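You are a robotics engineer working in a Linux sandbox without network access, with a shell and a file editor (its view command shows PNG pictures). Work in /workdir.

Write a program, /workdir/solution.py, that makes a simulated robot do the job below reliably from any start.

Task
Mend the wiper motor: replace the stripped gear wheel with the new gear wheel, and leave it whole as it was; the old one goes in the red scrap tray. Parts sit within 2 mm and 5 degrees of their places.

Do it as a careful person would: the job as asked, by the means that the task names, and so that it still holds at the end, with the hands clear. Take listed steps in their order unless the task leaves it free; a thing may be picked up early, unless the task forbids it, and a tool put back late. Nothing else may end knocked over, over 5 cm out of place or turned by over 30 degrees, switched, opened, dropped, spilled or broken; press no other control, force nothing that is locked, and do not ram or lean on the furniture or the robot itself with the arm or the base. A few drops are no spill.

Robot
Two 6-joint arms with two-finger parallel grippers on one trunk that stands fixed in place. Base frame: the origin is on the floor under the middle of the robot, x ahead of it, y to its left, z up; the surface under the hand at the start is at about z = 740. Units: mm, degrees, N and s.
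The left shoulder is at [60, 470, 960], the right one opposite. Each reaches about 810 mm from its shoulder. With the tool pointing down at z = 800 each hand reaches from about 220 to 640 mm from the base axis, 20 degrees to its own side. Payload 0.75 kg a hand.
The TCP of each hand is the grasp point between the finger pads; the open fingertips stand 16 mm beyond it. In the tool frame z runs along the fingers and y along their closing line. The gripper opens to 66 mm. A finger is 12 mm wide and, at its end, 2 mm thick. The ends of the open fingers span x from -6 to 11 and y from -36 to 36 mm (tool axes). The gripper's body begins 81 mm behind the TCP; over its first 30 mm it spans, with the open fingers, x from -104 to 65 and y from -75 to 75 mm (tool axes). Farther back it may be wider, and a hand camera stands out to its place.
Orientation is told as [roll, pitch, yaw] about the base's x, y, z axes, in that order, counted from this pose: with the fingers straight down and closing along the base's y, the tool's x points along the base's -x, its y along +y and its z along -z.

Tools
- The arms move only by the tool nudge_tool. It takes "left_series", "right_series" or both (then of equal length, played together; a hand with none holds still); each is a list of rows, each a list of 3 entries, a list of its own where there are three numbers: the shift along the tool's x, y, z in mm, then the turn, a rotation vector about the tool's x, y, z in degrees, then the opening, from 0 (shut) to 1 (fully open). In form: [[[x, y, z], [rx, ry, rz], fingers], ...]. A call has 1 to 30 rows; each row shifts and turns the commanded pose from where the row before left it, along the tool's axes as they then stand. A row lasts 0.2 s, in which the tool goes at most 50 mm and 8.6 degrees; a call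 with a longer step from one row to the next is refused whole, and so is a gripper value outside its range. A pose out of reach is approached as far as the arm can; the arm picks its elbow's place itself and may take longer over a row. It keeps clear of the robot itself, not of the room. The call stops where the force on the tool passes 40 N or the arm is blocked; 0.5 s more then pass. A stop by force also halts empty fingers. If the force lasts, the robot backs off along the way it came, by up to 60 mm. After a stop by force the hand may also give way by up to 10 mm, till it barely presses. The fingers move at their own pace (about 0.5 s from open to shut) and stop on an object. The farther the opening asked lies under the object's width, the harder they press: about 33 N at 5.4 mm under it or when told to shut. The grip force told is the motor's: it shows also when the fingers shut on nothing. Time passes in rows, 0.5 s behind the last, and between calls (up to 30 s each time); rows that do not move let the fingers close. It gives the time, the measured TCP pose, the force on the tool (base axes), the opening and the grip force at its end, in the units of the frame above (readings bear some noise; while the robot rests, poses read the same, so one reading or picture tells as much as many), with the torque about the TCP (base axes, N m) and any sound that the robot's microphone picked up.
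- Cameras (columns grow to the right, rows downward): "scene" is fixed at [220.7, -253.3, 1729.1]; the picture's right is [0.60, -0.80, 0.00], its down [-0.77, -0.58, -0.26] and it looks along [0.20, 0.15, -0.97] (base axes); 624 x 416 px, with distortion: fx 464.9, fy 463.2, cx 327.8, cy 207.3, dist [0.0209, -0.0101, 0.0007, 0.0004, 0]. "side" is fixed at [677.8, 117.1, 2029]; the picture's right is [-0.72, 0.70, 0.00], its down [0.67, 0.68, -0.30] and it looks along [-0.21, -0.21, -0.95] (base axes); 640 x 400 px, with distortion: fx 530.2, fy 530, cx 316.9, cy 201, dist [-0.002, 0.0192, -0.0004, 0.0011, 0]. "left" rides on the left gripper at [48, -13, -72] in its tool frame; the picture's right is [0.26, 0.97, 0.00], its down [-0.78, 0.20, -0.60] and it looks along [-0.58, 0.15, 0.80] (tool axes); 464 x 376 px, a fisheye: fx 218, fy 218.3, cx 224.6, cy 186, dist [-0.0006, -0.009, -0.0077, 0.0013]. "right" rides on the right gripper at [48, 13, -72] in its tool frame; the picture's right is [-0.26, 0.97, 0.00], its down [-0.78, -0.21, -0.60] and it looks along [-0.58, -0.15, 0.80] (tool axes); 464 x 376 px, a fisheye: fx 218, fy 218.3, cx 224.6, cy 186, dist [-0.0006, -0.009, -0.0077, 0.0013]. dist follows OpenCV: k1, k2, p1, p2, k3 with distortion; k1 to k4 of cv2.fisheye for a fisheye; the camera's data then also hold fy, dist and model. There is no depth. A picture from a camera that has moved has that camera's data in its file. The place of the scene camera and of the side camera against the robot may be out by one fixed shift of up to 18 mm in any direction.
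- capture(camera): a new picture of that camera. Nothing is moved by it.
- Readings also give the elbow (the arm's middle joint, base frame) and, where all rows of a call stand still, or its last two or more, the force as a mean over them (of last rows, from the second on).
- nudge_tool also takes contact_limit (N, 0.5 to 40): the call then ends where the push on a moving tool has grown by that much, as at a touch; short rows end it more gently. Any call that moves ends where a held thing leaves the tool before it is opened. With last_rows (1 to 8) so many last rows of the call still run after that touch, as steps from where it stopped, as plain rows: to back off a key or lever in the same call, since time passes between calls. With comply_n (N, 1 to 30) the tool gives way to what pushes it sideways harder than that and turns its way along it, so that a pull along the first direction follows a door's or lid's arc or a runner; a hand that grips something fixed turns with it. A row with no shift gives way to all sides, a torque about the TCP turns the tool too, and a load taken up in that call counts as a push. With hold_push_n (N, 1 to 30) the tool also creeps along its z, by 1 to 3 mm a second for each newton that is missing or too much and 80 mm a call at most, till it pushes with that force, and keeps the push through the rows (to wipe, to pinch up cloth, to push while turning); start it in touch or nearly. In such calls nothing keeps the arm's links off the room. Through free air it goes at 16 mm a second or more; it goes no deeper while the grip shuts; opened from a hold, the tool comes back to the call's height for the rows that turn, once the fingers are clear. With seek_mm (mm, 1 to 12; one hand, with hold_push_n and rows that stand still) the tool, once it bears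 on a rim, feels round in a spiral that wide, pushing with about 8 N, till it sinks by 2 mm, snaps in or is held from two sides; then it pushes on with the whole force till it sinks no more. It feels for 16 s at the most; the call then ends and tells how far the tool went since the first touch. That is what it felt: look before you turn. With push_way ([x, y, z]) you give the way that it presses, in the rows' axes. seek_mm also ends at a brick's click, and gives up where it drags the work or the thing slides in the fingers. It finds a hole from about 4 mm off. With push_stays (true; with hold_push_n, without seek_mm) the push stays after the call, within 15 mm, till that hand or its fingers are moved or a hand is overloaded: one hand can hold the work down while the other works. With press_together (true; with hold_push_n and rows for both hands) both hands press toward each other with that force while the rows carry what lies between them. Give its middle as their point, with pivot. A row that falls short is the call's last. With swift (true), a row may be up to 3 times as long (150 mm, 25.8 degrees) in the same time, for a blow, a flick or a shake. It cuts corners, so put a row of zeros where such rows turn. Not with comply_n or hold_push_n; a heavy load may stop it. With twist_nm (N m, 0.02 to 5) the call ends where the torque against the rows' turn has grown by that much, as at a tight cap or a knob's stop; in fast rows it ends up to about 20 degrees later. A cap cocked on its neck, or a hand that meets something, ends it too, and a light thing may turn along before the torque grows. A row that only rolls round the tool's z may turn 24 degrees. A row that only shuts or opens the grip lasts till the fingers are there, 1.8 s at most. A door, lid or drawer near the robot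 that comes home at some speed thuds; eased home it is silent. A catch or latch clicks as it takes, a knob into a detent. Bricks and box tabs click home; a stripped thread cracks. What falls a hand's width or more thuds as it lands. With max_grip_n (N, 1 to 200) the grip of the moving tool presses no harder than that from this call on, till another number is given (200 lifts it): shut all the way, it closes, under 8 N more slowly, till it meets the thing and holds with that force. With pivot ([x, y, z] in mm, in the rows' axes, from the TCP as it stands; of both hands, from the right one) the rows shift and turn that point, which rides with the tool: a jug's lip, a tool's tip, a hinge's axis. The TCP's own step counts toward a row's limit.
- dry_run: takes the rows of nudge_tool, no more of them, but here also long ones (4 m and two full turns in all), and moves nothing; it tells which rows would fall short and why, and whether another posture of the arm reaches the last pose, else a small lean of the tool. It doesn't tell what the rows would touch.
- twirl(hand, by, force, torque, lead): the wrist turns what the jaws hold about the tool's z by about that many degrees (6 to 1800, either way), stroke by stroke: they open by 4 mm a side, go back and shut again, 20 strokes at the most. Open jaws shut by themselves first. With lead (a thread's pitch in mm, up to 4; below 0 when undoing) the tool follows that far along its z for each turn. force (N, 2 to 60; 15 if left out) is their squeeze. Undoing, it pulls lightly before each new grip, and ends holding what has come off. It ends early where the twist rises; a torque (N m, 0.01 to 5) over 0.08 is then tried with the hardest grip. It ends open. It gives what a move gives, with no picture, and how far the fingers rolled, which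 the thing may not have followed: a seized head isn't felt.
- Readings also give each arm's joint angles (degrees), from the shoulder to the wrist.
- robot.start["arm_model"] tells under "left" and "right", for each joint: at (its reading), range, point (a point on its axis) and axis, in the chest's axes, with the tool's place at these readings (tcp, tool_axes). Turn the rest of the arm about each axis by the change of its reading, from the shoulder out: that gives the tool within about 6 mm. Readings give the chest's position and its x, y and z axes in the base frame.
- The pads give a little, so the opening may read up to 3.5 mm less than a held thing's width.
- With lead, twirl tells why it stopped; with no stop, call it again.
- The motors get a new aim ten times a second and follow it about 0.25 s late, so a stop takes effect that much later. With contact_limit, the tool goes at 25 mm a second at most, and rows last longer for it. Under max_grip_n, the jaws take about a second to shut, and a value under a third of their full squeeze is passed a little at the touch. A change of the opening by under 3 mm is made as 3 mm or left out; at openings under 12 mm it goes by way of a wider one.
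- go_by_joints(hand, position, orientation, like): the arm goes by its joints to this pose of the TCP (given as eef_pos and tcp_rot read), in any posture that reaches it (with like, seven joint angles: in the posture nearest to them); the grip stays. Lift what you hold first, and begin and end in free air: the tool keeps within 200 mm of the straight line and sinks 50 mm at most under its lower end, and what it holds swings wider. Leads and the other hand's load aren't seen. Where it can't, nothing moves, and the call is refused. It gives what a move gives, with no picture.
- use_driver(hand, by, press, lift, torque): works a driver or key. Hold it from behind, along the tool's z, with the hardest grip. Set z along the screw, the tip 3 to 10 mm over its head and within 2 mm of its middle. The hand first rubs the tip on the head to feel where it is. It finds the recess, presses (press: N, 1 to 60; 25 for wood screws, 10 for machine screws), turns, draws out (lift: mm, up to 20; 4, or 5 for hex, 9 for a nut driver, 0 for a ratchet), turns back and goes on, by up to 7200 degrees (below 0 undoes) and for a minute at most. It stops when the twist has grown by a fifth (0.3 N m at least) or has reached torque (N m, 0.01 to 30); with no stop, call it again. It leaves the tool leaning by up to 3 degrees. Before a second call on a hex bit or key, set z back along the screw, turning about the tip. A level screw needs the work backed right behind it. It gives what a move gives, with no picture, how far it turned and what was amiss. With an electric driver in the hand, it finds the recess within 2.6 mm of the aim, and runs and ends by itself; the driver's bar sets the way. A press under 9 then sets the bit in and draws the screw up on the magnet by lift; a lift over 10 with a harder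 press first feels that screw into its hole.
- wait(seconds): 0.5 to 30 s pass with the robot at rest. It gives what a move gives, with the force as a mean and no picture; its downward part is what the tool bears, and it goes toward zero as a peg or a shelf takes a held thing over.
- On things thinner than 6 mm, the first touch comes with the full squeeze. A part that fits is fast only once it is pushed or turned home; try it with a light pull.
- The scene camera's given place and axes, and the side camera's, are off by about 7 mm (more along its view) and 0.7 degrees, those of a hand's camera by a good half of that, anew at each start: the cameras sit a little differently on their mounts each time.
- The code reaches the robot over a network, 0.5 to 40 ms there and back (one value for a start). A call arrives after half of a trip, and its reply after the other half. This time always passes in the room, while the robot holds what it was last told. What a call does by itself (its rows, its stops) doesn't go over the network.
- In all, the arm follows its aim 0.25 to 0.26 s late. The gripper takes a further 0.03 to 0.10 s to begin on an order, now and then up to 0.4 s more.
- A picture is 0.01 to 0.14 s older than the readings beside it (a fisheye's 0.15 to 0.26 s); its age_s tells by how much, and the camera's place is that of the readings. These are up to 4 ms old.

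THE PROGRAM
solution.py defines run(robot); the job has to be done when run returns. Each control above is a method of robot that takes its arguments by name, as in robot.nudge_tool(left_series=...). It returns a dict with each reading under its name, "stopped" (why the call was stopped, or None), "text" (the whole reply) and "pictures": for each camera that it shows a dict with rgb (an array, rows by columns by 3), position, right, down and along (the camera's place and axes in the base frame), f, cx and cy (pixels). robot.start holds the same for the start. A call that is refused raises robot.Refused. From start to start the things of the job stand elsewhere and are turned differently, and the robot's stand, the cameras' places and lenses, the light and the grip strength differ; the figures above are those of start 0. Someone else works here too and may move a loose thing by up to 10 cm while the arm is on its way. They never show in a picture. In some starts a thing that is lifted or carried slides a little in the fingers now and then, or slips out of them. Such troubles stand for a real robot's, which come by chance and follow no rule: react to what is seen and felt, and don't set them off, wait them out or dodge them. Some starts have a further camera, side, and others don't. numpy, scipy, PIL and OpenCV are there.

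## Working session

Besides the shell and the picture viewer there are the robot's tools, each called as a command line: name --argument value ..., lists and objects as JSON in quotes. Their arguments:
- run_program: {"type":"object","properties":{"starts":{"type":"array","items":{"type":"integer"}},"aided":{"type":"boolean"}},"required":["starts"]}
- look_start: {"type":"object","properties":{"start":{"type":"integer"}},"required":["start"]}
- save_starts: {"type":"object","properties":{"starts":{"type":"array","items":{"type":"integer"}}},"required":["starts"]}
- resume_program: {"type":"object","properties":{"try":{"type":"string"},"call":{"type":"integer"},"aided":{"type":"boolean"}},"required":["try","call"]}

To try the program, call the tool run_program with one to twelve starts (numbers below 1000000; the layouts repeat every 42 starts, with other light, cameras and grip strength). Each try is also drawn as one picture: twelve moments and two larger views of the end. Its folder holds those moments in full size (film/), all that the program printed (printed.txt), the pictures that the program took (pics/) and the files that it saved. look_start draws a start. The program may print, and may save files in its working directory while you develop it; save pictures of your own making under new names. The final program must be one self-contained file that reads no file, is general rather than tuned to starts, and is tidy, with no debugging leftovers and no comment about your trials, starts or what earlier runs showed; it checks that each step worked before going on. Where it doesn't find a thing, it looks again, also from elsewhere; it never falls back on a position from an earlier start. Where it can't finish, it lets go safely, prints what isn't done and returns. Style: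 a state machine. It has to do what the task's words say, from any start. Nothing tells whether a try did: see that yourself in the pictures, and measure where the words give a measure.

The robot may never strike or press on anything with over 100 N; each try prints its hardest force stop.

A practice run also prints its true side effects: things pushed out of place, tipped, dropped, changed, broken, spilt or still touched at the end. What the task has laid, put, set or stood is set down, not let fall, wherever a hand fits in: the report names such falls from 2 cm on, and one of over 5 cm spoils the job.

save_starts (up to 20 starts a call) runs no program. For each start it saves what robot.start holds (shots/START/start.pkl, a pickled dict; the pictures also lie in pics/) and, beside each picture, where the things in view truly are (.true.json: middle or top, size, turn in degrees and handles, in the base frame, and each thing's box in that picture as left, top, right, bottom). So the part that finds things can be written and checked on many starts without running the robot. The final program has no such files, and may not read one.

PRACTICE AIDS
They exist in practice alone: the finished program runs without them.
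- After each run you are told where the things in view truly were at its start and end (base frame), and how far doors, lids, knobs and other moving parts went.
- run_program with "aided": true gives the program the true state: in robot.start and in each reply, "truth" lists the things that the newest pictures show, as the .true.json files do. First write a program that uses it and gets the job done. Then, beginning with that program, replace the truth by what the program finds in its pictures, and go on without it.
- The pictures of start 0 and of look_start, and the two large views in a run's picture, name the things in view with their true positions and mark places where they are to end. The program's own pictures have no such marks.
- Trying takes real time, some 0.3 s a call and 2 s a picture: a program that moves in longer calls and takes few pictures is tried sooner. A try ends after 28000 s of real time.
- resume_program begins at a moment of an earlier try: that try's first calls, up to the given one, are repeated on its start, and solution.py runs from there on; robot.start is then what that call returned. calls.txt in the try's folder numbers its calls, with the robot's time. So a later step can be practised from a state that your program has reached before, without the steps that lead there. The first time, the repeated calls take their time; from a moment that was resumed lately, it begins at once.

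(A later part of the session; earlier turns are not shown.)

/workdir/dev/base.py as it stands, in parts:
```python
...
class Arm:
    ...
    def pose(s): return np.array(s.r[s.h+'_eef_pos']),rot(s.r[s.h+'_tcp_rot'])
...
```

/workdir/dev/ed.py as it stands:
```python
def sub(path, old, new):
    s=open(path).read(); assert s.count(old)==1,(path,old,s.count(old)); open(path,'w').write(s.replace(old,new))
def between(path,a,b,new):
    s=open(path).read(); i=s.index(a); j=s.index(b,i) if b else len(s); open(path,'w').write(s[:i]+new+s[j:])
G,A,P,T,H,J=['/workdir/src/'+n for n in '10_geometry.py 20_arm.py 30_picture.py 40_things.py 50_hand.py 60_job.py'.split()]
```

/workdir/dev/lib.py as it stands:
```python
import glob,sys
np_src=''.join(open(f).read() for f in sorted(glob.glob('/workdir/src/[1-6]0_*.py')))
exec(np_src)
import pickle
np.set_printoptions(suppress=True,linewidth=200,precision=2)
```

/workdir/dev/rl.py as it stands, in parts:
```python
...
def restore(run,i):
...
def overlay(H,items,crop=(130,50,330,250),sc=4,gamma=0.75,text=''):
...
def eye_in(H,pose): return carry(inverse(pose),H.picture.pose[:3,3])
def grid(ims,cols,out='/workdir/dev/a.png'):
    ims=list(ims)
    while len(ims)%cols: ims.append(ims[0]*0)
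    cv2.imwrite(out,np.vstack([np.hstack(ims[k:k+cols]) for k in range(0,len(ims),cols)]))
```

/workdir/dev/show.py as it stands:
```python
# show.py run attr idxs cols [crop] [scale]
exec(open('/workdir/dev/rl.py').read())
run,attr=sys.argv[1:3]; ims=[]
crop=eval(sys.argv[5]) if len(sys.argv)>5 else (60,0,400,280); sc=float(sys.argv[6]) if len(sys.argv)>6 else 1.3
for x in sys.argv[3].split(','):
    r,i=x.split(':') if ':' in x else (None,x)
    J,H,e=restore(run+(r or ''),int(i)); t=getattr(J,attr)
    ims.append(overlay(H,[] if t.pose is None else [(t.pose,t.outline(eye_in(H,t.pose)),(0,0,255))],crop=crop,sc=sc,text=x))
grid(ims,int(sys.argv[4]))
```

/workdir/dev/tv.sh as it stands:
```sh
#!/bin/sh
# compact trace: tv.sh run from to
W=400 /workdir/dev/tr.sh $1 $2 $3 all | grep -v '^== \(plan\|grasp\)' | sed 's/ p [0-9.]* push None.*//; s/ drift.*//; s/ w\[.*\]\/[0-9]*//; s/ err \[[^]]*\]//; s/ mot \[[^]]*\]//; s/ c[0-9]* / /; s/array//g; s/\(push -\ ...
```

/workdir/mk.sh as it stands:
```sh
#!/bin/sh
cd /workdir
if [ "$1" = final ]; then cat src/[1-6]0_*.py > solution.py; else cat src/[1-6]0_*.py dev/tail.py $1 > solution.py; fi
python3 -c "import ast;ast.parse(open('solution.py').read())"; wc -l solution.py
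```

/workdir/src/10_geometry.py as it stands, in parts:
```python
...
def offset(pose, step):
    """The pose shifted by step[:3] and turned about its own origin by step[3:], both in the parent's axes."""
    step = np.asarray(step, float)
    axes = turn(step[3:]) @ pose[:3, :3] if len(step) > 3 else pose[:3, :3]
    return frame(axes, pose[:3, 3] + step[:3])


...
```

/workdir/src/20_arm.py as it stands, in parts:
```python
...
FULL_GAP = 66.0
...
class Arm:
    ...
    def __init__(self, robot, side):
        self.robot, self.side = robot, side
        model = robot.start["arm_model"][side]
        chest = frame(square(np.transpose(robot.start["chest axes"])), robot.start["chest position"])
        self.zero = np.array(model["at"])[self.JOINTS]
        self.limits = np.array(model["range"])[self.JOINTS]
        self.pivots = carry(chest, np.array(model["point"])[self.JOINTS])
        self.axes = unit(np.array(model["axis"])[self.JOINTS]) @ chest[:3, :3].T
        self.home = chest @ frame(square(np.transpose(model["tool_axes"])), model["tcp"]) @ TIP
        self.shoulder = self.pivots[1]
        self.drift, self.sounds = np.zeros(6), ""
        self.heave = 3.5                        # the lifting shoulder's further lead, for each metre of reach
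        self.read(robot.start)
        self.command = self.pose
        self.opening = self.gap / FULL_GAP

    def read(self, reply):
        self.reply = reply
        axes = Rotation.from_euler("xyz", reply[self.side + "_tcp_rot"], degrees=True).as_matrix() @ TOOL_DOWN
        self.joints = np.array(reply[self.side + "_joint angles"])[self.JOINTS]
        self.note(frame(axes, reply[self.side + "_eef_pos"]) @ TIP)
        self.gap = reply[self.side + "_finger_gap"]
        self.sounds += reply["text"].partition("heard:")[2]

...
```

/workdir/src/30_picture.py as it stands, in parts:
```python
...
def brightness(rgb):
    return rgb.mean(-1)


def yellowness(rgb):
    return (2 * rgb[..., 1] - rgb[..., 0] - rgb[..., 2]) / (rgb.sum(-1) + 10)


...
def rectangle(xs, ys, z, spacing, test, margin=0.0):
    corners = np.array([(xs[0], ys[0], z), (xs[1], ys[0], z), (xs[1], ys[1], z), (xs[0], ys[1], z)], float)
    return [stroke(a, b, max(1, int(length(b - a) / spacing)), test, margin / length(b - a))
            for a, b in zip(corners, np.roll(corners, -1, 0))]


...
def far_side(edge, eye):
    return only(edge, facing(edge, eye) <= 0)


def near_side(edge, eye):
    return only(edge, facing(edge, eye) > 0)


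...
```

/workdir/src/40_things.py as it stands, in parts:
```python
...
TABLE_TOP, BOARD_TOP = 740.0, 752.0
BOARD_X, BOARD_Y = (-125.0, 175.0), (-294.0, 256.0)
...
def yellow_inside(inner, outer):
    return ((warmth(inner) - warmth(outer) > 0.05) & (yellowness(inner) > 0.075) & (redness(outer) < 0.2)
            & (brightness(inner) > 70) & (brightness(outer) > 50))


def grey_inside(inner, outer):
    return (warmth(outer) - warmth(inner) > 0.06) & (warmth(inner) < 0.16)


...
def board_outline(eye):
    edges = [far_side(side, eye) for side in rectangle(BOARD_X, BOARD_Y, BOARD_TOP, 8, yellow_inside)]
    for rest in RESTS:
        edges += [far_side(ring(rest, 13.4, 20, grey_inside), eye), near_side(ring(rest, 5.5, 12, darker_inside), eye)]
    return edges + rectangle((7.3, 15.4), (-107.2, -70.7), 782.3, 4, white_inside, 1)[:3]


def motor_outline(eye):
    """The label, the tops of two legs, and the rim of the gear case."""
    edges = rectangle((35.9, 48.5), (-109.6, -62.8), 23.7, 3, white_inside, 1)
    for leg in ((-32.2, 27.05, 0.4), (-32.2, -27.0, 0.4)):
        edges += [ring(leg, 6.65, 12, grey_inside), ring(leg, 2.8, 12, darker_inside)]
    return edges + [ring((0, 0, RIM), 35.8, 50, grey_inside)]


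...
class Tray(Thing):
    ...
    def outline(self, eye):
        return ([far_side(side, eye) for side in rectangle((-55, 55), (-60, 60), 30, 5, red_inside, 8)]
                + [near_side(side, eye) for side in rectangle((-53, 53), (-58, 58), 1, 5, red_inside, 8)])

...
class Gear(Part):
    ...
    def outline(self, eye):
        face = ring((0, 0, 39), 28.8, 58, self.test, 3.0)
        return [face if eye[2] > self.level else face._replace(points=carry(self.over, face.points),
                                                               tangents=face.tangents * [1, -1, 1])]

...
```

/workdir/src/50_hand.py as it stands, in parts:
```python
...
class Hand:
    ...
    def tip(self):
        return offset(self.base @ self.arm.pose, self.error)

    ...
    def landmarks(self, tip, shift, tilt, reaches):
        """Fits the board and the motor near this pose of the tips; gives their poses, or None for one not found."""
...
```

run_program --starts '[9,37,25,8,10,11]' --aided true

```text
start 9: the program ran to its end; ended at 331 s after 267 calls; force stops 0; side effects: none; picture: runs/019_start9/film.png
truly, at the start (base frame, mm): new gear wheel middle [300.0, -306.0, 761.0], turned 58.0 degrees; gear case cover middle [377.0, 9.0, 805.0], turned -90.0 degrees; scrap top [457.0, -215.0, 756.0], turned -90.0 degrees; wiper motor middle [392.0, -37.0, 778.0], turned -90.0 degrees; yellow work board middle [402.0, -10.0, 761.0], turned -90.0 degrees; red scrap tray middle [457.0, -215.0, 767.0], turned -90.0 degrees; wiper motor leaflet middle [746.0, 47.0, 873.0], turned -91.0 degrees
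truly, at the end (base frame, mm): new gear wheel middle [378.0, 10.0, 783.0], turned 102.0 degrees; gear case cover middle [378.0, 10.0, 805.0], turned -89.0 degrees; stripped gear wheel middle [457.0, -216.0, 783.0], turned -120.0 degrees; scrap top [457.0, -215.0, 756.0], turned -90.0 degrees; wiper motor middle [392.0, -36.0, 778.0], turned -91.0 degrees; yellow work board middle [402.0, -10.0, 761.0], turned -90.0 degrees; red scrap tray middle [457.0, -215.0, 767.0], turned -90.0 degrees; wiper motor leaflet middle [746.0, 47.0, 873.0], turned -91.0 degrees
done: the motor is mended and the old wheel is scrapped
appr:cov park:cov appr:con park:con appr:str scra:str appr:new inse:new appr:con inse:con appr:cov inse:cov with:cov looks 118

start 37: the program ran to its end; ended at 620 s after 303 calls; force stops 0; side effects: none; picture: runs/019_start37/film.png
truly, at the start (base frame, mm): new gear wheel middle [334.0, -306.0, 761.0], turned 116.0 degrees; gear case cover middle [377.0, 9.0, 805.0], turned -90.0 degrees; scrap top [457.0, -215.0, 756.0], turned -90.0 degrees; red scrap tray middle [457.0, -215.0, 767.0], turned -90.0 degrees; wiper motor middle [392.0, -37.0, 778.0], turned -90.0 degrees; yellow work board middle [402.0, -10.0, 761.0], turned -90.0 degrees
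truly, at the end (base frame, mm): new gear wheel middle [334.0, -306.0, 761.0], turned 116.0 degrees; contact disc middle [289.0, 65.0, 758.0], turned -99.0 degrees; gear case cover middle [301.0, -75.0, 762.0], turned -91.0 degrees; stripped gear wheel middle [457.0, -214.0, 783.0], turned -125.0 degrees; scrap top [457.0, -215.0, 756.0], turned -90.0 degrees; red scrap tray middle [457.0, -215.0, 767.0], turned -90.0 degrees; wiper motor middle [391.0, -37.0, 778.0], turned -90.0 degrees; yellow work board middle [402.0, -10.0, 761.0], turned -90.0 degrees
cannot go on (Failed): too many attempts
not done: the new gear wheel is not in its place; the contact disc is not in its place; the cover is not in its place
appr:cov park:cov appr:con park:con appr:str scra:str appr:new appr:new appr:new appr:new appr:new appr:new appr:new appr:new appr:new appr:new appr:new appr:new appr:new appr:new appr:new appr:new appr:new appr:new appr:new appr:new give:new with:new looks 101

start 25: the program ran to its end; ended at 0 s after 4 calls; force stops 0; side effects: none; picture: runs/019_start25/film.png
truly, at the start (base frame, mm): new gear wheel middle [326.0, -232.0, 779.0], turned -160.0 degrees; gear case cover middle [427.0, -41.0, 805.0], turned -90.0 degrees; scrap top [469.0, -270.0, 756.0], turned 10.0 degrees; wiper motor middle [442.0, -87.0, 778.0], turned -90.0 degrees; yellow work board middle [452.0, -60.0, 761.0], turned -90.0 degrees; red scrap tray middle [469.0, -270.0, 767.0], turned 10.0 degrees
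truly, at the end (base frame, mm): new gear wheel middle [326.0, -232.0, 779.0], turned -160.0 degrees; gear case cover middle [427.0, -41.0, 805.0], turned -90.0 degrees; scrap top [469.0, -270.0, 756.0], turned 10.0 degrees; wiper motor middle [442.0, -87.0, 778.0], turned -90.0 degrees; yellow work board middle [452.0, -60.0, 761.0], turned -90.0 degrees; red scrap tray middle [469.0, -270.0, 767.0], turned 10.0 degrees
cannot go on (Refused): 1.0015151515151515 is not a number from 0 to 1
cannot go on (Refused): 1.0015151515151515 is not a number from 0 to 1
cannot go on (Refused): 1.0015151515151515 is not a number from 0 to 1
cannot go on (Refused): 1.0015151515151515 is not a number from 0 to 1
not done: the new gear wheel is not in its place; the contact disc is not in its place; the cover is not in its place; the stripped gear wheel is not in the scrap tray
give: with: give: with: give: with: give: looks 0

start 8: the program ran to its end; ended at 0 s after 4 calls; force stops 0; side effects: none; picture: runs/019_start8/film.png
truly, at the start (base frame, mm): new gear wheel middle [319.0, -273.0, 779.0], turned -21.0 degrees; gear case cover middle [377.0, 9.0, 805.0], turned -90.0 degrees; scrap top [457.0, -215.0, 756.0], turned -90.0 degrees; wiper motor middle [392.0, -37.0, 778.0], turned -90.0 degrees; yellow work board middle [402.0, -10.0, 761.0], turned -90.0 degrees; red scrap tray middle [457.0, -215.0, 767.0], turned -90.0 degrees
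truly, at the end (base frame, mm): new gear wheel middle [319.0, -273.0, 779.0], turned -21.0 degrees; gear case cover middle [377.0, 9.0, 805.0], turned -90.0 degrees; scrap top [457.0, -215.0, 756.0], turned -90.0 degrees; wiper motor middle [392.0, -37.0, 778.0], turned -90.0 degrees; yellow work board middle [402.0, -10.0, 761.0], turned -90.0 degrees; red scrap tray middle [457.0, -215.0, 767.0], turned -90.0 degrees
cannot go on (Refused): 1.0015151515151515 is not a number from 0 to 1
cannot go on (Refused): 1.0015151515151515 is not a number from 0 to 1
cannot go on (Refused): 1.0015151515151515 is not a number from 0 to 1
cannot go on (Refused): 1.0015151515151515 is not a number from 0 to 1
not done: the new gear wheel is not in its place; the contact disc is not in its place; the cover is not in its place; the stripped gear wheel is not in the scrap tray
give: with: give: with: give: with: give: looks 0

start 10: the program ran to its end; ended at 307 s after 245 calls; force stops 0; side effects: none; picture: runs/019_start10/film.png
truly, at the start (base frame, mm): new gear wheel middle [263.0, -297.0, 779.0], turned -158.0 degrees; gear case cover middle [327.0, -41.0, 805.0], turned -90.0 degrees; scrap top [407.0, -265.0, 756.0], turned -90.0 degrees; wiper motor middle [342.0, -87.0, 778.0], turned -90.0 degrees; yellow work board middle [352.0, -60.0, 761.0], turned -90.0 degrees; red scrap tray middle [407.0, -265.0, 767.0], turned -90.0 degrees; wiper motor leaflet middle [672.0, -105.0, 873.0], turned -85.0 degrees
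truly, at the end (base frame, mm): new gear wheel middle [328.0, -40.0, 783.0], turned -143.0 degrees; gear case cover middle [328.0, -40.0, 805.0], turned -83.0 degrees; stripped gear wheel middle [406.0, -264.0, 783.0], turned -121.0 degrees; scrap top [407.0, -265.0, 756.0], turned -90.0 degrees; wiper motor middle [342.0, -87.0, 778.0], turned -91.0 degrees; yellow work board middle [352.0, -60.0, 761.0], turned -90.0 degrees; red scrap tray middle [407.0, -265.0, 767.0], turned -90.0 degrees; wiper motor leaflet middle [672.0, -105.0, 873.0], turned -85.0 degrees
stopped: stopped in row 8 (right hand): the held thing left the tool; the commanded pose is now the measured one
done: the motor is mended and the old wheel is scrapped
appr:cov park:cov reco:cov appr:con park:con appr:str scra:str appr:new inse:new appr:con inse:con appr:cov inse:cov with:cov looks 106

start 11: the program ran to its end; ended at 308 s after 244 calls; force stops 0; side effects: none; picture: runs/019_start11/film.png
truly, at the start (base frame, mm): new gear wheel middle [295.0, -243.0, 779.0], turned -4.0 degrees; gear case cover middle [377.0, 9.0, 805.0], turned -90.0 degrees; scrap top [457.0, -215.0, 756.0], turned -90.0 degrees; wiper motor middle [392.0, -37.0, 778.0], turned -90.0 degrees; yellow work board middle [402.0, -10.0, 761.0], turned -90.0 degrees; red scrap tray middle [457.0, -215.0, 767.0], turned -90.0 degrees; wiper motor leaflet middle [698.0, 18.0, 873.0], turned -85.0 degrees
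truly, at the end (base frame, mm): new gear wheel middle [377.0, 9.0, 783.0], turned 15.0 degrees; gear case cover middle [377.0, 9.0, 805.0], turned -89.0 degrees; stripped gear wheel middle [456.0, -214.0, 783.0], turned -120.0 degrees; scrap top [457.0, -215.0, 756.0], turned -90.0 degrees; wiper motor middle [391.0, -37.0, 778.0], turned -90.0 degrees; yellow work board middle [402.0, -10.0, 761.0], turned -90.0 degrees; red scrap tray middle [457.0, -215.0, 767.0], turned -90.0 degrees; wiper motor leaflet middle [698.0, 18.0, 873.0], turned -85.0 degrees
done: the motor is mended and the old wheel is scrapped
appr:cov park:cov appr:con park:con appr:str scra:str appr:new inse:new appr:con inse:con appr:cov inse:cov with:cov looks 106
```

```bash
cd /workdir && python3 - <<'E'
exec(open('dev/ed.py').read())
sub(A,"self.opening = self.gap / FULL_GAP\n","self.opening = 1.0\n")
E
dev/tv.sh 019_start37 54 72; echo; dev/tv.sh 019_start9 56 72
```

```text
54 approach tip [-46.3 -319.7 835.1] lm 0.53/35 F [-2.7 -1.5 -0.8] g 35.6 [] n[334, -306, 761]/47
 new gear wheel False [0.53] (([-46.7, -318.9, 769.8]), ([-21.8, -37]))
55 approach tip [-69.8 -286.8 837.3] lm 0.89/0 F [-1.8 -0.3 0.4] g 35.6 [('new', 0.25), ('new', 0.13), ('new', 0.1)] n[334, -306, 761]/47 miss [-3.6 1.2 0 -0.3 -0.1 0.1]
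 new gear wheel True [0.82, 0.81, 0.68, 0.62] (([-46.7, -317.6, 773.5]), ([-20.4, -38.7]))
56 approach tip [-56.8 -334.7 826] lm 0.62/0 F [0.9 -0.7 1.1] g 35.6 [] n[334, -306, 761]/47 miss [3.8 1.9 2.7 0.5 -0.9 -0]
 new gear wheel False [0.07] (([-46.7, -317.6, 773.5]), ([-20.4, -38.7]))
== approach new gear wheel t 205.1 miss [2 0.3 1.6 0.2 -0.5 -0.3]
57 approach tip [-46.6 -320.7 837.4] lm 0.53/23 F [-1.6 -1 0.3] g 35.6 [] n[334, -306, 761]/47 miss [-2.6 -3.4 -0.2 -0.3 0.4 -0.2]
 new gear wheel False [0.33] (([-46.7, -317.6, 773.5]), ([-20.4, -38.7]))
58 approach tip [-66.1 -289.1 836.1] lm 0.80/0 F [-1 -2.5 0.5] g 35.6 [('new', 0.22), ('new', 0.17), ('new', 0.07)] n[334, -306, 761]/47 miss [0.6 -1.3 -0.3 -0.4 -0.1 0.2]
 new gear wheel True [0.91, 0.9, 0.86, 0.67] (([-47 , -317.4, 772]), ([-21.1, -39.1]))
59 approach tip [-58.8 -338.2 826.5] lm 0.60/0 F [1 -0.7 0.3] g 35.6 [] n[334, -306, 761]/47 miss [4 -0.9 2.9 0.4 -1 -0.7]
 new gear wheel False [0.09] (([-47 , -317.4, 772]), ([-21.1, -39.1]))
== approach new gear wheel t 229.6 miss [2.2 -1 0.8 0.3 -0.6 -0.1]
60 approach tip [-45.4 -318.4 837.2] lm 0.53/25 F [-2.6 -1.4 0] g 35.6 [] n[334, -306, 761]/47 miss [-2.2 -1.8 0.1 -0.2 0.3 -0.2]
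 new gear wheel True [0.55] (([-45.7, -312 , 773]), ([-20.7, -38.8]))
61 approach tip [-55.8 -325.2 822.7] lm 0.63/0 F [-0.1 0.7 1.1] g 35.6 [] n[334, -306, 761]/47 miss [3.6 1.6 2.9 0.7 -0.8 0.3]
 new gear wheel False [0.14] (([-45.7, -312 , 773]), ([-20.7, -38.8]))
== approach new gear wheel t 251.2 miss [2 0.9 2.7 0.3 -0.7 0.4]
62 approach tip [-50.3 -310.1 835.3] lm 0.51/21 F [-1.3 -0.5 1.3] g 35.6 [] n[334, -306, 761]/47 miss [-2.1 -1.6 -1 -0.2 0 -0.1]
 new gear wheel False [0.41] (([-45.7, -312 , 773]), ([-20.7, -38.8]))
63 approach tip [-69.8 -276.9 834.8] lm 0.91/0 F [-0.8 -0.1 0.9] g 35.6 [('new', 0.0), ('new', 0.0), ('new', 0.0)] n[334, -306, 761]/47 miss [-0.8 0.3 -0.2 -0.2 0 -0.1]
 new gear wheel True [0.78, 0.72, 0.68, 0.54] (([-48.5, -310.3, 767.6]), ([-19.6, -39]))
64 approach tip [-56.8 -327.3 829.6] lm 0.46/0 F [0.4 1.2 -0.1] g 35.6 [] n[334, -306, 761]/47 miss [5.1 1.2 4.2 0.3 -0.7 0.2]
 new gear wheel False [0.04] (([-48.5, -310.3, 767.6]), ([-19.6, -39]))
== approach new gear wheel t 275.4 miss [-0.1 0.8 0.5 0.3 -0.3 0.1]
65 approach tip [-50.8 -311.2 840.3] lm 0.50/31 F [-2.4 -1 0.5] g 35.6 [] n[334, -306, 761]/47 miss [-1.1 -0.8 0.1 0.2 -0.1 -0.1]
 new gear wheel False [0.36] (([-48.5, -310.3, 767.6]), ([-19.6, -39]))
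66 approach tip [-26 -352.8 837] lm 0.51/17 F [-3.3 -1.4 -1.1] g 35.6 [('new', 0.23), ('new', 0.13), ('new', 0.1)] n[334, -306, 761]/47 miss [-0.7 0.3 -0.8 0.1 0.1 0.3]
 new gear wheel False [0.48, 0.46, 0.45, 0.43] (([-48.5, -310.3, 767.6]), ([-19.6, -39]))
67 approach tip [-42.9 -321.8 849.9] lm 0.56/32 F [0.6 0.9 -0.4] g 35.6 [] n[334, -306, 761]/47 miss [2.1 0.1 0.2 0 -0.1 -0.1]
68 approach tip [-60 -290.6 833] lm 0.58/4 F [0.8 -0.4 0.8] g 35.6 [('new', 0.24), ('new', 0.1), ('new', 0.07)] n[334, -306, 761]/47 miss [3.3 -0.7 0.7 0.2 -0.2 -0.3]
 new gear wheel True [0.77, 0.75, 0.65, 0.65] (([-47.2, -321 , 772.2]), ([-21.5, -37.2]))
69 approach tip [-57.8 -336.9 828] lm 0.66/0 F [0.1 1 0.3] g 35.6 [] n[334, -306, 761]/47 miss [0.7 1.1 1 0.3 -0.1 0.4]
 new gear wheel False [0.08] (([-47.2, -321 , 772.2]), ([-21.5, -37.2]))
== approach new gear wheel t 304.7 miss [1.2 0.8 1.2 0.4 -0.3 -0.1]
70 approach tip [-49.6 -321.4 836.2] lm 0.42/20 F [0.2 -0.8 0.2] g 35.6 [] n[334, -306, 761]/47 miss [-2.3 -0.2 0.1 -0.4 0 -0.4]
 new gear wheel False [0.28] (([-47.2, -321 , 772.2]), ([-21.5, -37.2]))
71 approach tip [-30 -352 836.6] lm 0.43/16 F [-1.3 -0.7 0.6] g 35.6 [('new', 0.21), ('new', 0.17), ('new', 0.0)] n[334, -306, 761]/47 miss [-0.8 0.2 0.5 0 0.1 0.1]
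 new gear wheel True [0.65, 0.64, 0.61, 0.6] (([-45.9, -320.1, 774]), ([-21.3, -33.3]))
72 approach tip [-56.8 -339 826.1] lm 0.42/0 F [1.1 0.6 1.5] g 35.6 [] n[334, -306, 761]/47 miss [3.1 -0.9 1.3 -0.1 -0.1 -0.3]
 new gear wheel False [0.04] (([-45.9, -320.1, 774]), ([-21.3, -33.3]))
== approach new gear wheel t 328.9 miss [-0.7 0.7 0.4 0.4 0.2 -0.2]

56 insert tip [0.5 -0.4 830.7] lm 0.89/91 F [-0.2 1.2 -0.2] g 16.6 new foot [-0.5 -1.6 2.3] ax [-0 0.2] hold [1.8 -0.3 1.2] [-14.1 0.2] [('new', 0.9)] n[377, 7, 812]/0
57 insert tip [0.2 -0.5 829.7] lm 0.88/88 F [-2.1 -5.4 -0.5] g 16.6 new foot [-1 -2 1.4] ax [0.2 0.5] hold [1.8 -0.3 1.2] [-14.2 0.2] [('new', 0.88)] n[377, 6, 811]/0 miss [-1 -1.7 -1.9 -0.4 0.2 -0]
58 insert tip [1.3 1.9 832.4] lm 0.90/91 F [-0.9 -0.1 0] g 16.6 new foot [0.4 1.2 4] ax [-0.1 -0.5] hold [1.7 -0.3 1.2] [-14.2 0.1] [('new', 0.9)] n[378, 9, 814]/0 miss [0.5 0.8 1 0.3 -0.1 0.1]
59 insert tip [1.5 -0.5 831.7] lm 0.88/90 F [-1.2 -2.4 -0.9] g 16.6 new foot [0.7 -1.7 3.3] ax [-0.2 0.2] hold [1.7 -0.3 1.2] [-14.1 0.1] [('new', 0.95)] n[378, 7, 813]/0 miss [0.5 -1.6 0.4 -0.3 -0.1 0.1]
60 insert tip [0.6 1.5 825.4] lm 0.86/85 F [0.3 0.4 0] g 16.6 new foot [-0.2 0.3 -3.1] ax [-0.1 0.1] hold [1.8 -0.3 1.3] [-14.2 0.2] [('new', 0.88)] n[377, 10, 807]/0 miss [-0.5 1.2 0.7 0 -0.1 0] p 2 push -0
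== push_home new gear wheel t 188.6
61 push_home tip [2 3.2 817.9] lm 0.82/82 F [-1.9 -2.6 0.3] g 16.6 new foot [1.2 2.3 -10.6] ax [-0.1 -0.5] hold [1.8 -0.3 1.3] [-14.2 0.2] [] n[378, 10, 800]/2 miss [1.1 1.4 2.6 0.4 -0.1 0.1] p 2.5 push -0
62 push_home tip [2 3.2 812.2] lm 0.80/80 F [-2 -1.3 4.6] g 16.6 new foot [1.3 2.3 -16.3] ax [-0.4 -0.6] hold [1.8 -0.3 1.3] [-14.2 0.2] [] n[378, 10, 794]/2 miss [0.9 2.1 4.1 0.4 -0.5 -0.1] p 2.5 push -0
63 push_home tip [2.2 3.3 810.5] lm 0.79/76 F [-1.7 -4.1 6] g 16.6 new foot [1.3 2.2 -18] ax [-0.4 -0.6] hold [1.8 -0.3 1.3] [-14.2 0.2] [] n[378, 10, 792]/2 miss [1.3 2.3 8.4 0.6 -0.4 -0.1] p 2.5 push -0
64 push_home tip [1.6 1.8 800.8] lm 0.78/75 F [1.5 -0.4 2.7] g 16.6 new foot [0.4 0.1 -27.6] ax [0 -0.1] hold [1.8 -0.3 1.3] [-14.2 0.2] [] n[378, 10, 783]/1 miss [0.3 0.1 0.6 0.1 -0.1 -0.2] p 2.5 push 5
== let_go new gear wheel t 199.7
== check new gear wheel t 205.3 miss [0.6 0.2 1 0 -0.1 -0.2]
65 check tip [0.4 -3.8 825.3] lm 0.87/95 F [-0.1 -0.2 0] g 35.7 [] n[378, 10, 783]/1
 HOME new gear wheel True 1.0 [0.3 0.2 0.1] 0.6 
== approach contact disc t 205.3
66 approach tip [-84.6 53.9 827] lm 0.82/60 F [-0.1 1 0.6] g 43.7 [('new', 1.0), ('new', 1.0)] c[290, 64, 758]/0 miss [0.7 -0.3 -1.8 -0.3 -0.2 -0]
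 contact disc True [0.92] (([-86.9, 55.6, 761]), ([0., -0]))
67 approach tip [-88.1 50.6 825.7] lm 0.90/66 F [0.1 -1 0.8] g 43.7 [] c[290, 64, 758]/0 miss [1.6 -0.2 0.3 0 -0.2 -0.3]
 contact disc True [0.91] (([-86.9, 55.7, 761]), ([-0., -0]))
68 grasp tip [-87 49.8 777] lm 0.62/23 F [1.1 1.2 1] g 43.7 [] c[290, 64, 758]/0 miss [2.2 -1.5 0.6 0.1 -0.4 -0.3]
 contact disc True [0.77] (([-86.4, 54.8, 761]), ([-0., -0]))
69 grasp tip [-86.7 52.5 761] lm 0.56/20 F [0.7 -0.8 0.3] g 43.7 [] c[290, 64, 758]/0 miss [0.2 -0.6 -2.9 -0.3 0.2 -0.2]
 contact disc True [0.67] (([-85.9, 54.9, 761]), ([-0., -0]))
70 grasp tip [-85.2 52.9 758] lm 0.52/18 F [-0.3 -0.7 1.5] g 43.7 [] c[290, 64, 758]/0 miss [0.1 -1.1 0.2 -0.2 0 -0.3]
 contact disc True [0.58] (([-85.3, 54.3, 761]), ([-0., -0]))
71 grasp tip [-84.8 53.8 758.1] lm 0.50/17 F [-1.2 -2.3 -0.2] g 43.7 [] c[290, 64, 758]/0 miss [0.3 -0.3 0.1 0.1 0 -0.1]
 contact disc True [0.62] (([-85.2, 54 , 761]), ([-0., -0]))
72 grasp tip [-85.3 53.7 758.2] lm 0.40/16 F [-0.5 -2.8 0.5] g 25.8 [] c[290, 64, 759]/0
 contact disc True [0.63] (([-85.1, 54.2, 761]), ([0., -0]))
== pick_up contact disc t 221.5
```

```bash
cd /workdir && cat dev/rl.py; python3 dev/show.py 019_start37 new 54,55,56,57,58,59 3 "(0,0,464,300)" 1.3
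```

```text
exec(open('/workdir/dev/lib.py').read())
_START=pickle.load(open('/workdir/shots/0/start.pkl','rb'))
class _R: start=_START; Refused=KeyError
_LOGS={}
def log(run):
    if run not in _LOGS: _LOGS[run]=pickle.load(open(glob.glob(f'/workdir/runs/{run}*')[0]+'/log.pkl','rb'))
    return _LOGS[run]
def restore(run,i):
    e=log(run)[i]; J=Job(_R); H=J.hand; p=dict(e['pic']); p['rgb']=cv2.imdecode(p['rgb'],1)
    H.base=e['base']; H.arm.pose=e['read']; H.arm.gap=e['gap']; H.error=difference(H.base@H.arm.pose,e['tip']); H.camera=e['cam']; H.motor=e['motor']
    P=H.picture=Picture(p); P.raw=p['rgb']; P.pose=H.tip@H.camera; P.hidden|=P.shape(H.tip,finger_pieces(H.arm.gap),2)
    for t in H.things:
        t.pose=e['poses'][t.name]
        if t.name==e['load']: H.load=t
    H.hold=e['hold']; H.handle=Handle(*e['handle']) if e.get('handle') else H.load and H.load.handle()
    return J,H,e
def overlay(H,items,crop=(130,50,330,250),sc=4,gamma=0.75,text=''):
    P=H.picture; x0,y0,x1,y1=crop
    im=(255*(P.raw[y0:y1,x0:x1,::-1]/255.)**gamma).astype(np.uint8); im=cv2.resize(im,None,fx=sc,fy=sc,interpolation=cv2.INTER_CUBIC)
    for pose,edges,col in items:
        for ed in edges:
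            for u,v in P.pixels(carry(inverse(P.pose)@pose,ed.points)):
                cv2.circle(im,(int(((u-x0+.5)*sc-.5)*8),int(((v-y0+.5)*sc-.5)*8)),11,col,-1,cv2.LINE_AA,3)
    cv2.putText(im,text,(4,16),0,0.55,(255,0,255),2)
    return im
def eye_in(H,pose): return carry(inverse(pose),H.picture.pose[:3,3])
def grid(ims,cols,out='/workdir/dev/a.png'):
    ims=list(ims)
    while len(ims)%cols: ims.append(ims[0]*0)
    cv2.imwrite(out,np.vstack([np.hstack(ims[k:k+cols]) for k in range(0,len(ims),cols)]))
```

View /workdir/dev/a.png

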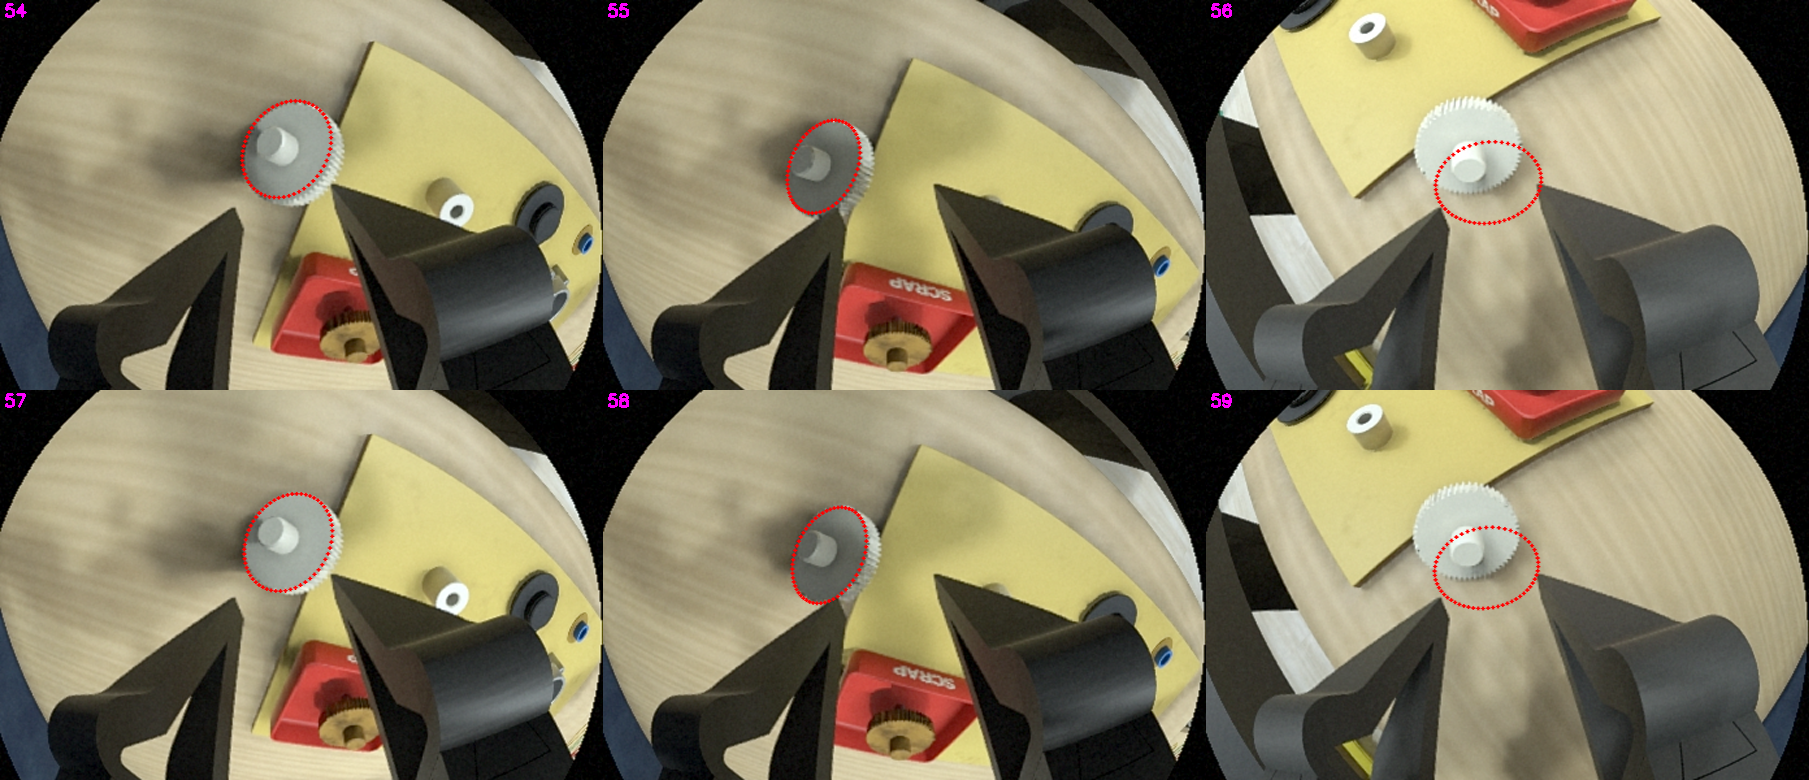

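```bash
cd /workdir && cat > dev/showlm.py <<'E'
exec(open('/workdir/dev/rl.py').read())
run=sys.argv[1]; ims=[]
for x in sys.argv[2].split(','):
    J,H,e=restore(run,int(x)); P=H.picture
    items=[(np.eye(4),board_outline(P.pose[:3,3]),(0,0,255)),(H.motor,motor_outline(None),(0,255,0))]
    items+=[(t.pose,t.outline(eye_in(H,t.pose)),(255,0,0)) for t in H.things if t.pose is not None]
    ims.append(overlay(H,items,crop=(0,0,464,376),sc=float(sys.argv[4]) if len(sys.argv)>4 else 1.9,text=x))
    print(x,np.round(H.error,1),np.round(H.tip[:3,3],1),np.round(e['q']))
grid(ims,int(sys.argv[3]))
E
python3 dev/showlm.py 019_start37 54,55,56,64 2
```

```text
54 [ 0.9 -0.5  4.1  2.  -2.8 -0.6] [ -46.3 -319.7  835.1] [ 29.   9. 124.  -0.  51.  -3.]
55 [-0.  -0.4  4.4  2.4 -2.4 -0.7] [ -69.8 -286.8  837.3] [ 37.   8. 123.  -0.  52.   0.]
56 [-1.3 -1.   2.3  0.6 -2.6 -3.9] [ -56.8 -334.7  826. ] [  9.  -2. 151.  73.  25.  52.]
64 [-2.4  6.3 -2.5  2.8 -3.9 -0.6] [ -56.8 -327.3  829.6] [ 11.  -4. 151.  71.  23.  40.]
```

View /workdir/dev/a.png

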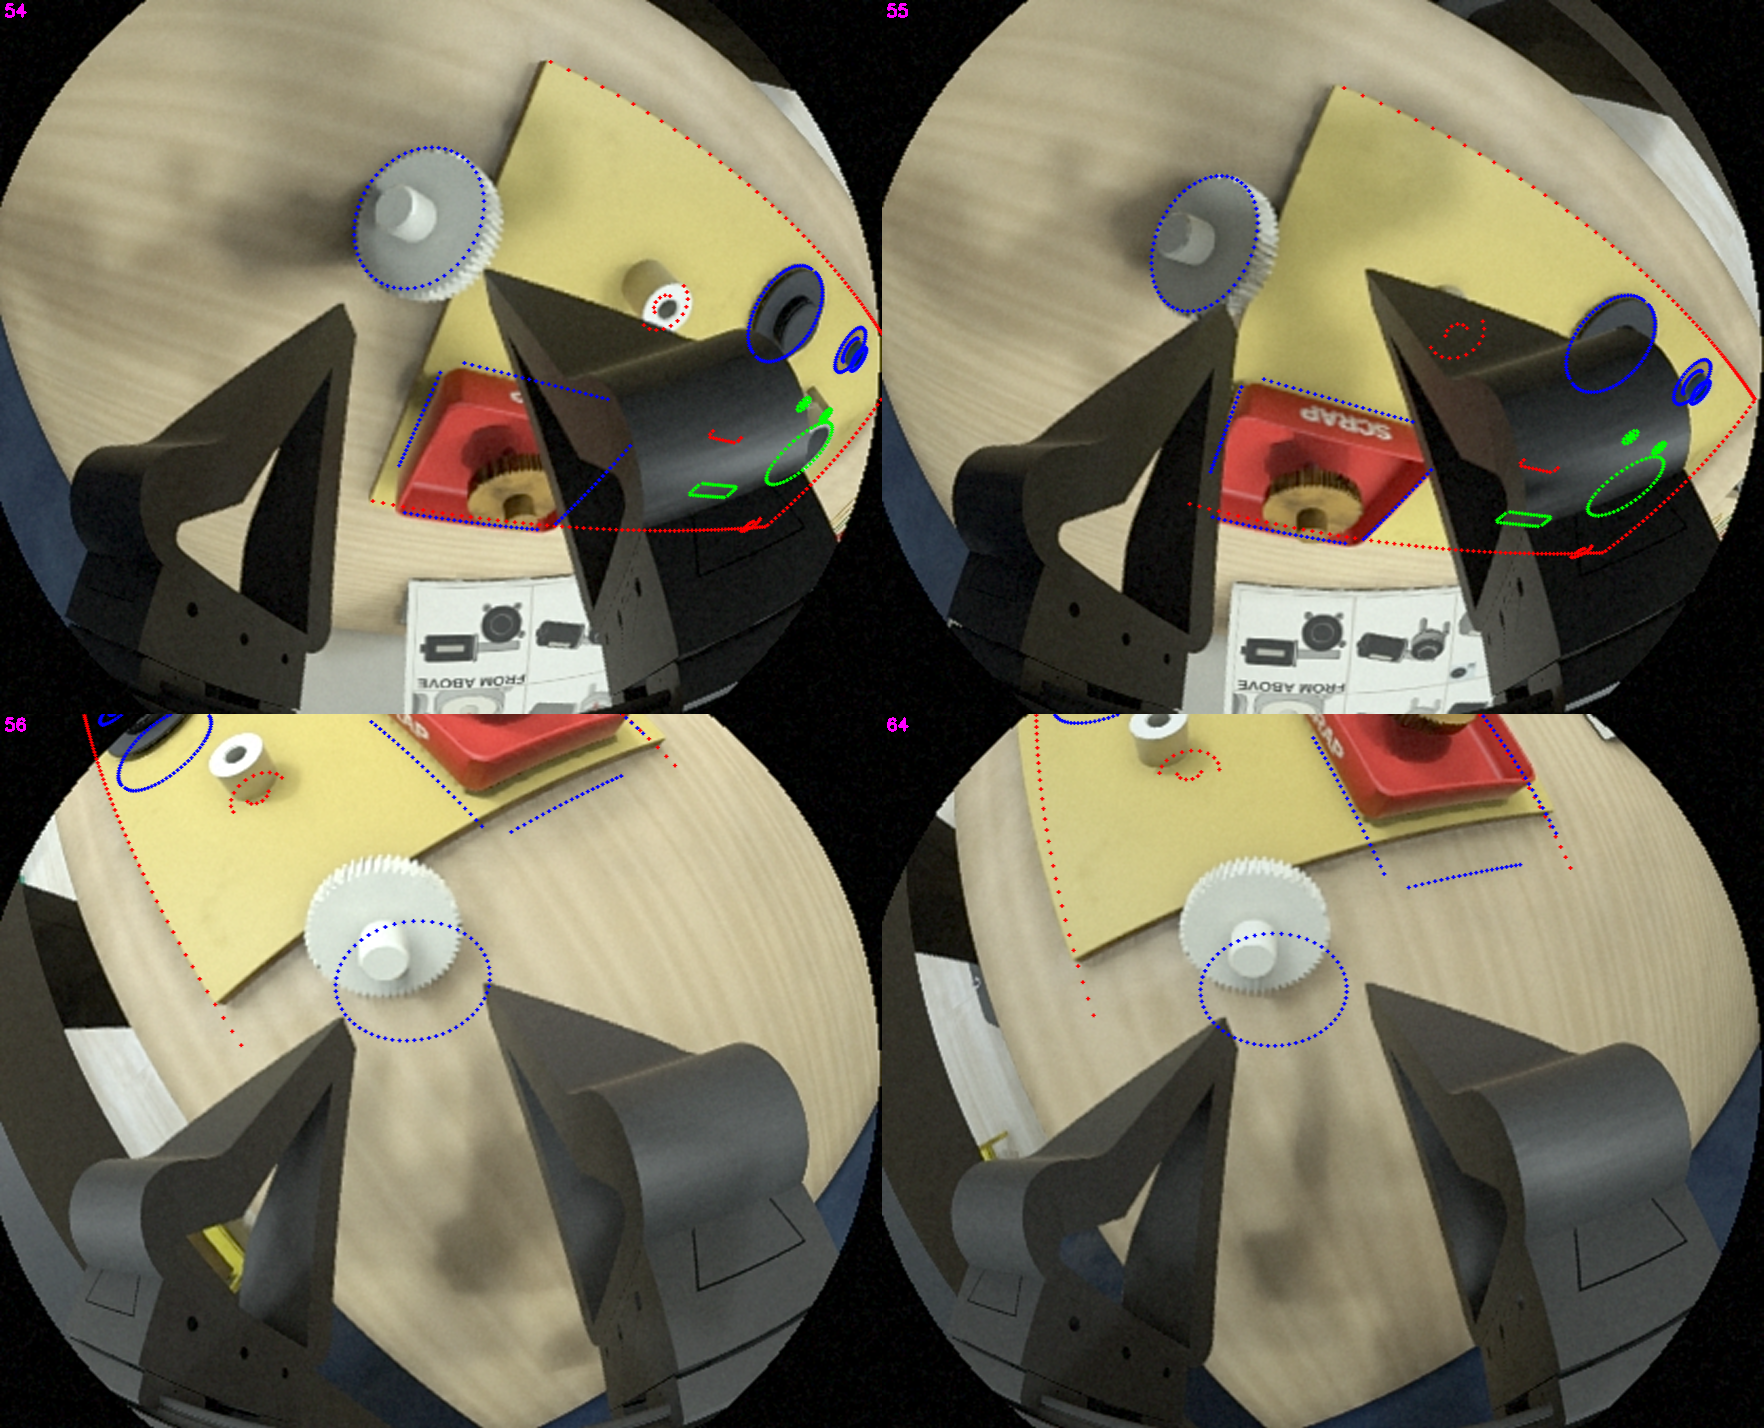

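```bash
cd /workdir && grep -n "self.opening = " src/20_arm.py && python3 - <<'E'
exec(open('dev/ed.py').read())
sub(T,'''def grey_inside(inner, outer):''','''def shaded_outside(inner, outer):
    return (yellowness(inner) > 0.075) & (brightness(outer) < 0.85 * brightness(inner)) | yellow_inside(inner, outer)


def grey_inside(inner, outer):''')
sub(T,'''    edges = [far_side(side, eye) for side in rectangle(BOARD_X, BOARD_Y, BOARD_TOP, 8, yellow_inside)]
''','''    edges = [far_side(side, eye) for side in rectangle(BOARD_X, BOARD_Y, BOARD_TOP, 8, yellow_inside)]
    edges += [near_side(side, eye) for side in rectangle(BOARD_X, BOARD_Y, BOARD_TOP, 8, shaded_outside)]
''')
E
./mk.sh >/dev/null; cat dev/lib.py | head -20; cat > dev/t_lm2.py <<'E'
exec(open('/workdir/dev/rl.py').read())
run=sys.argv[1]; ims=[]
_f=fit; last=[None]
def fit(*a):
    last[0]=_f(*a); return last[0]
for x in sys.argv[2].split(','):
    J,H,e=restore(run,int(x)); P=H.picture; t0=H.tip
    for shift, tilt, reaches in ((2.5, 1.0, (10, 6, 3, 2)), (8, 2.5, (30, 20, 12, 6, 3, 2)), (4, 3, (35, 25, 16, 10, 6, 3, 2))):
        tip,motor=H.landmarks(t0,shift,tilt,reaches); r=last[0]
        print(x,shift,r.found,r.sought,np.round(r.values[:6],1))
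    P.pose=offset(t0,r.values[:6])@H.camera
    items=[(np.eye(4),board_outline(P.pose[:3,3]),(0,0,255)),(H.motor,motor_outline(None),(0,255,0))]
    items+=[(t.pose,t.outline(eye_in(H,t.pose)),(255,0,0)) for t in H.things if t.pose is not None]
    ims.append(overlay(H,items,crop=(0,0,464,300),sc=1.9,text=x))
grid(ims,int(sys.argv[3]))
E
python3 dev/t_lm2.py 019_start37 54,55,56,64 2
```

```text
39:        self.opening = 1.0
146:        self.opening = min(1.0, gap / FULL_GAP)
import glob,sys
np_src=''.join(open(f).read() for f in sorted(glob.glob('/workdir/src/[1-6]0_*.py')))
exec(np_src)
import pickle
np.set_printoptions(suppress=True,linewidth=200,precision=2)
54 2.5 [67 35] [87 81] [-0.2 -2.5  1.  -0.1 -0.2  0. ]
54 8 [68 38] [88 81] [-0.3 -2.5  1.4 -0.1 -0.3 -0. ]
54 4 [68 38] [88 81] [-0.3 -2.5  1.2 -0.1 -0.3 -0. ]
55 2.5 [72  0] [80  1] [ 0.1 -0.3  0.1  0.   0.1  0. ]
55 8 [73  0] [80  1] [ 0.4 -0.3  0.3 -0.   0.3  0. ]
55 4 [73  0] [80  1] [ 0.4 -0.3  0.1  0.   0.2  0. ]
56 2.5 [31  0] [78  0] [-0.  0. -0. -0.  0. -0.]
56 8 [32  0] [80  0] [ 1.3  4.5 -4.9  0.   1.9 -0. ]
56 4 [31  0] [78  0] [-0.   0.1 -0.  -0.   0.  -0. ]
64 2.5 [9 0] [63  0] [ 1.  -0.9 -1.  -0.7 -0.3 -1.3]
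64 8 [23  0] [49  0] [-0.4 -4.   1.7 -0.9  0.9 -3.4]
64 4 [23  0] [54  0] [ 0.6 -2.1  0.4 -1.2  1.8 -3.3]
```

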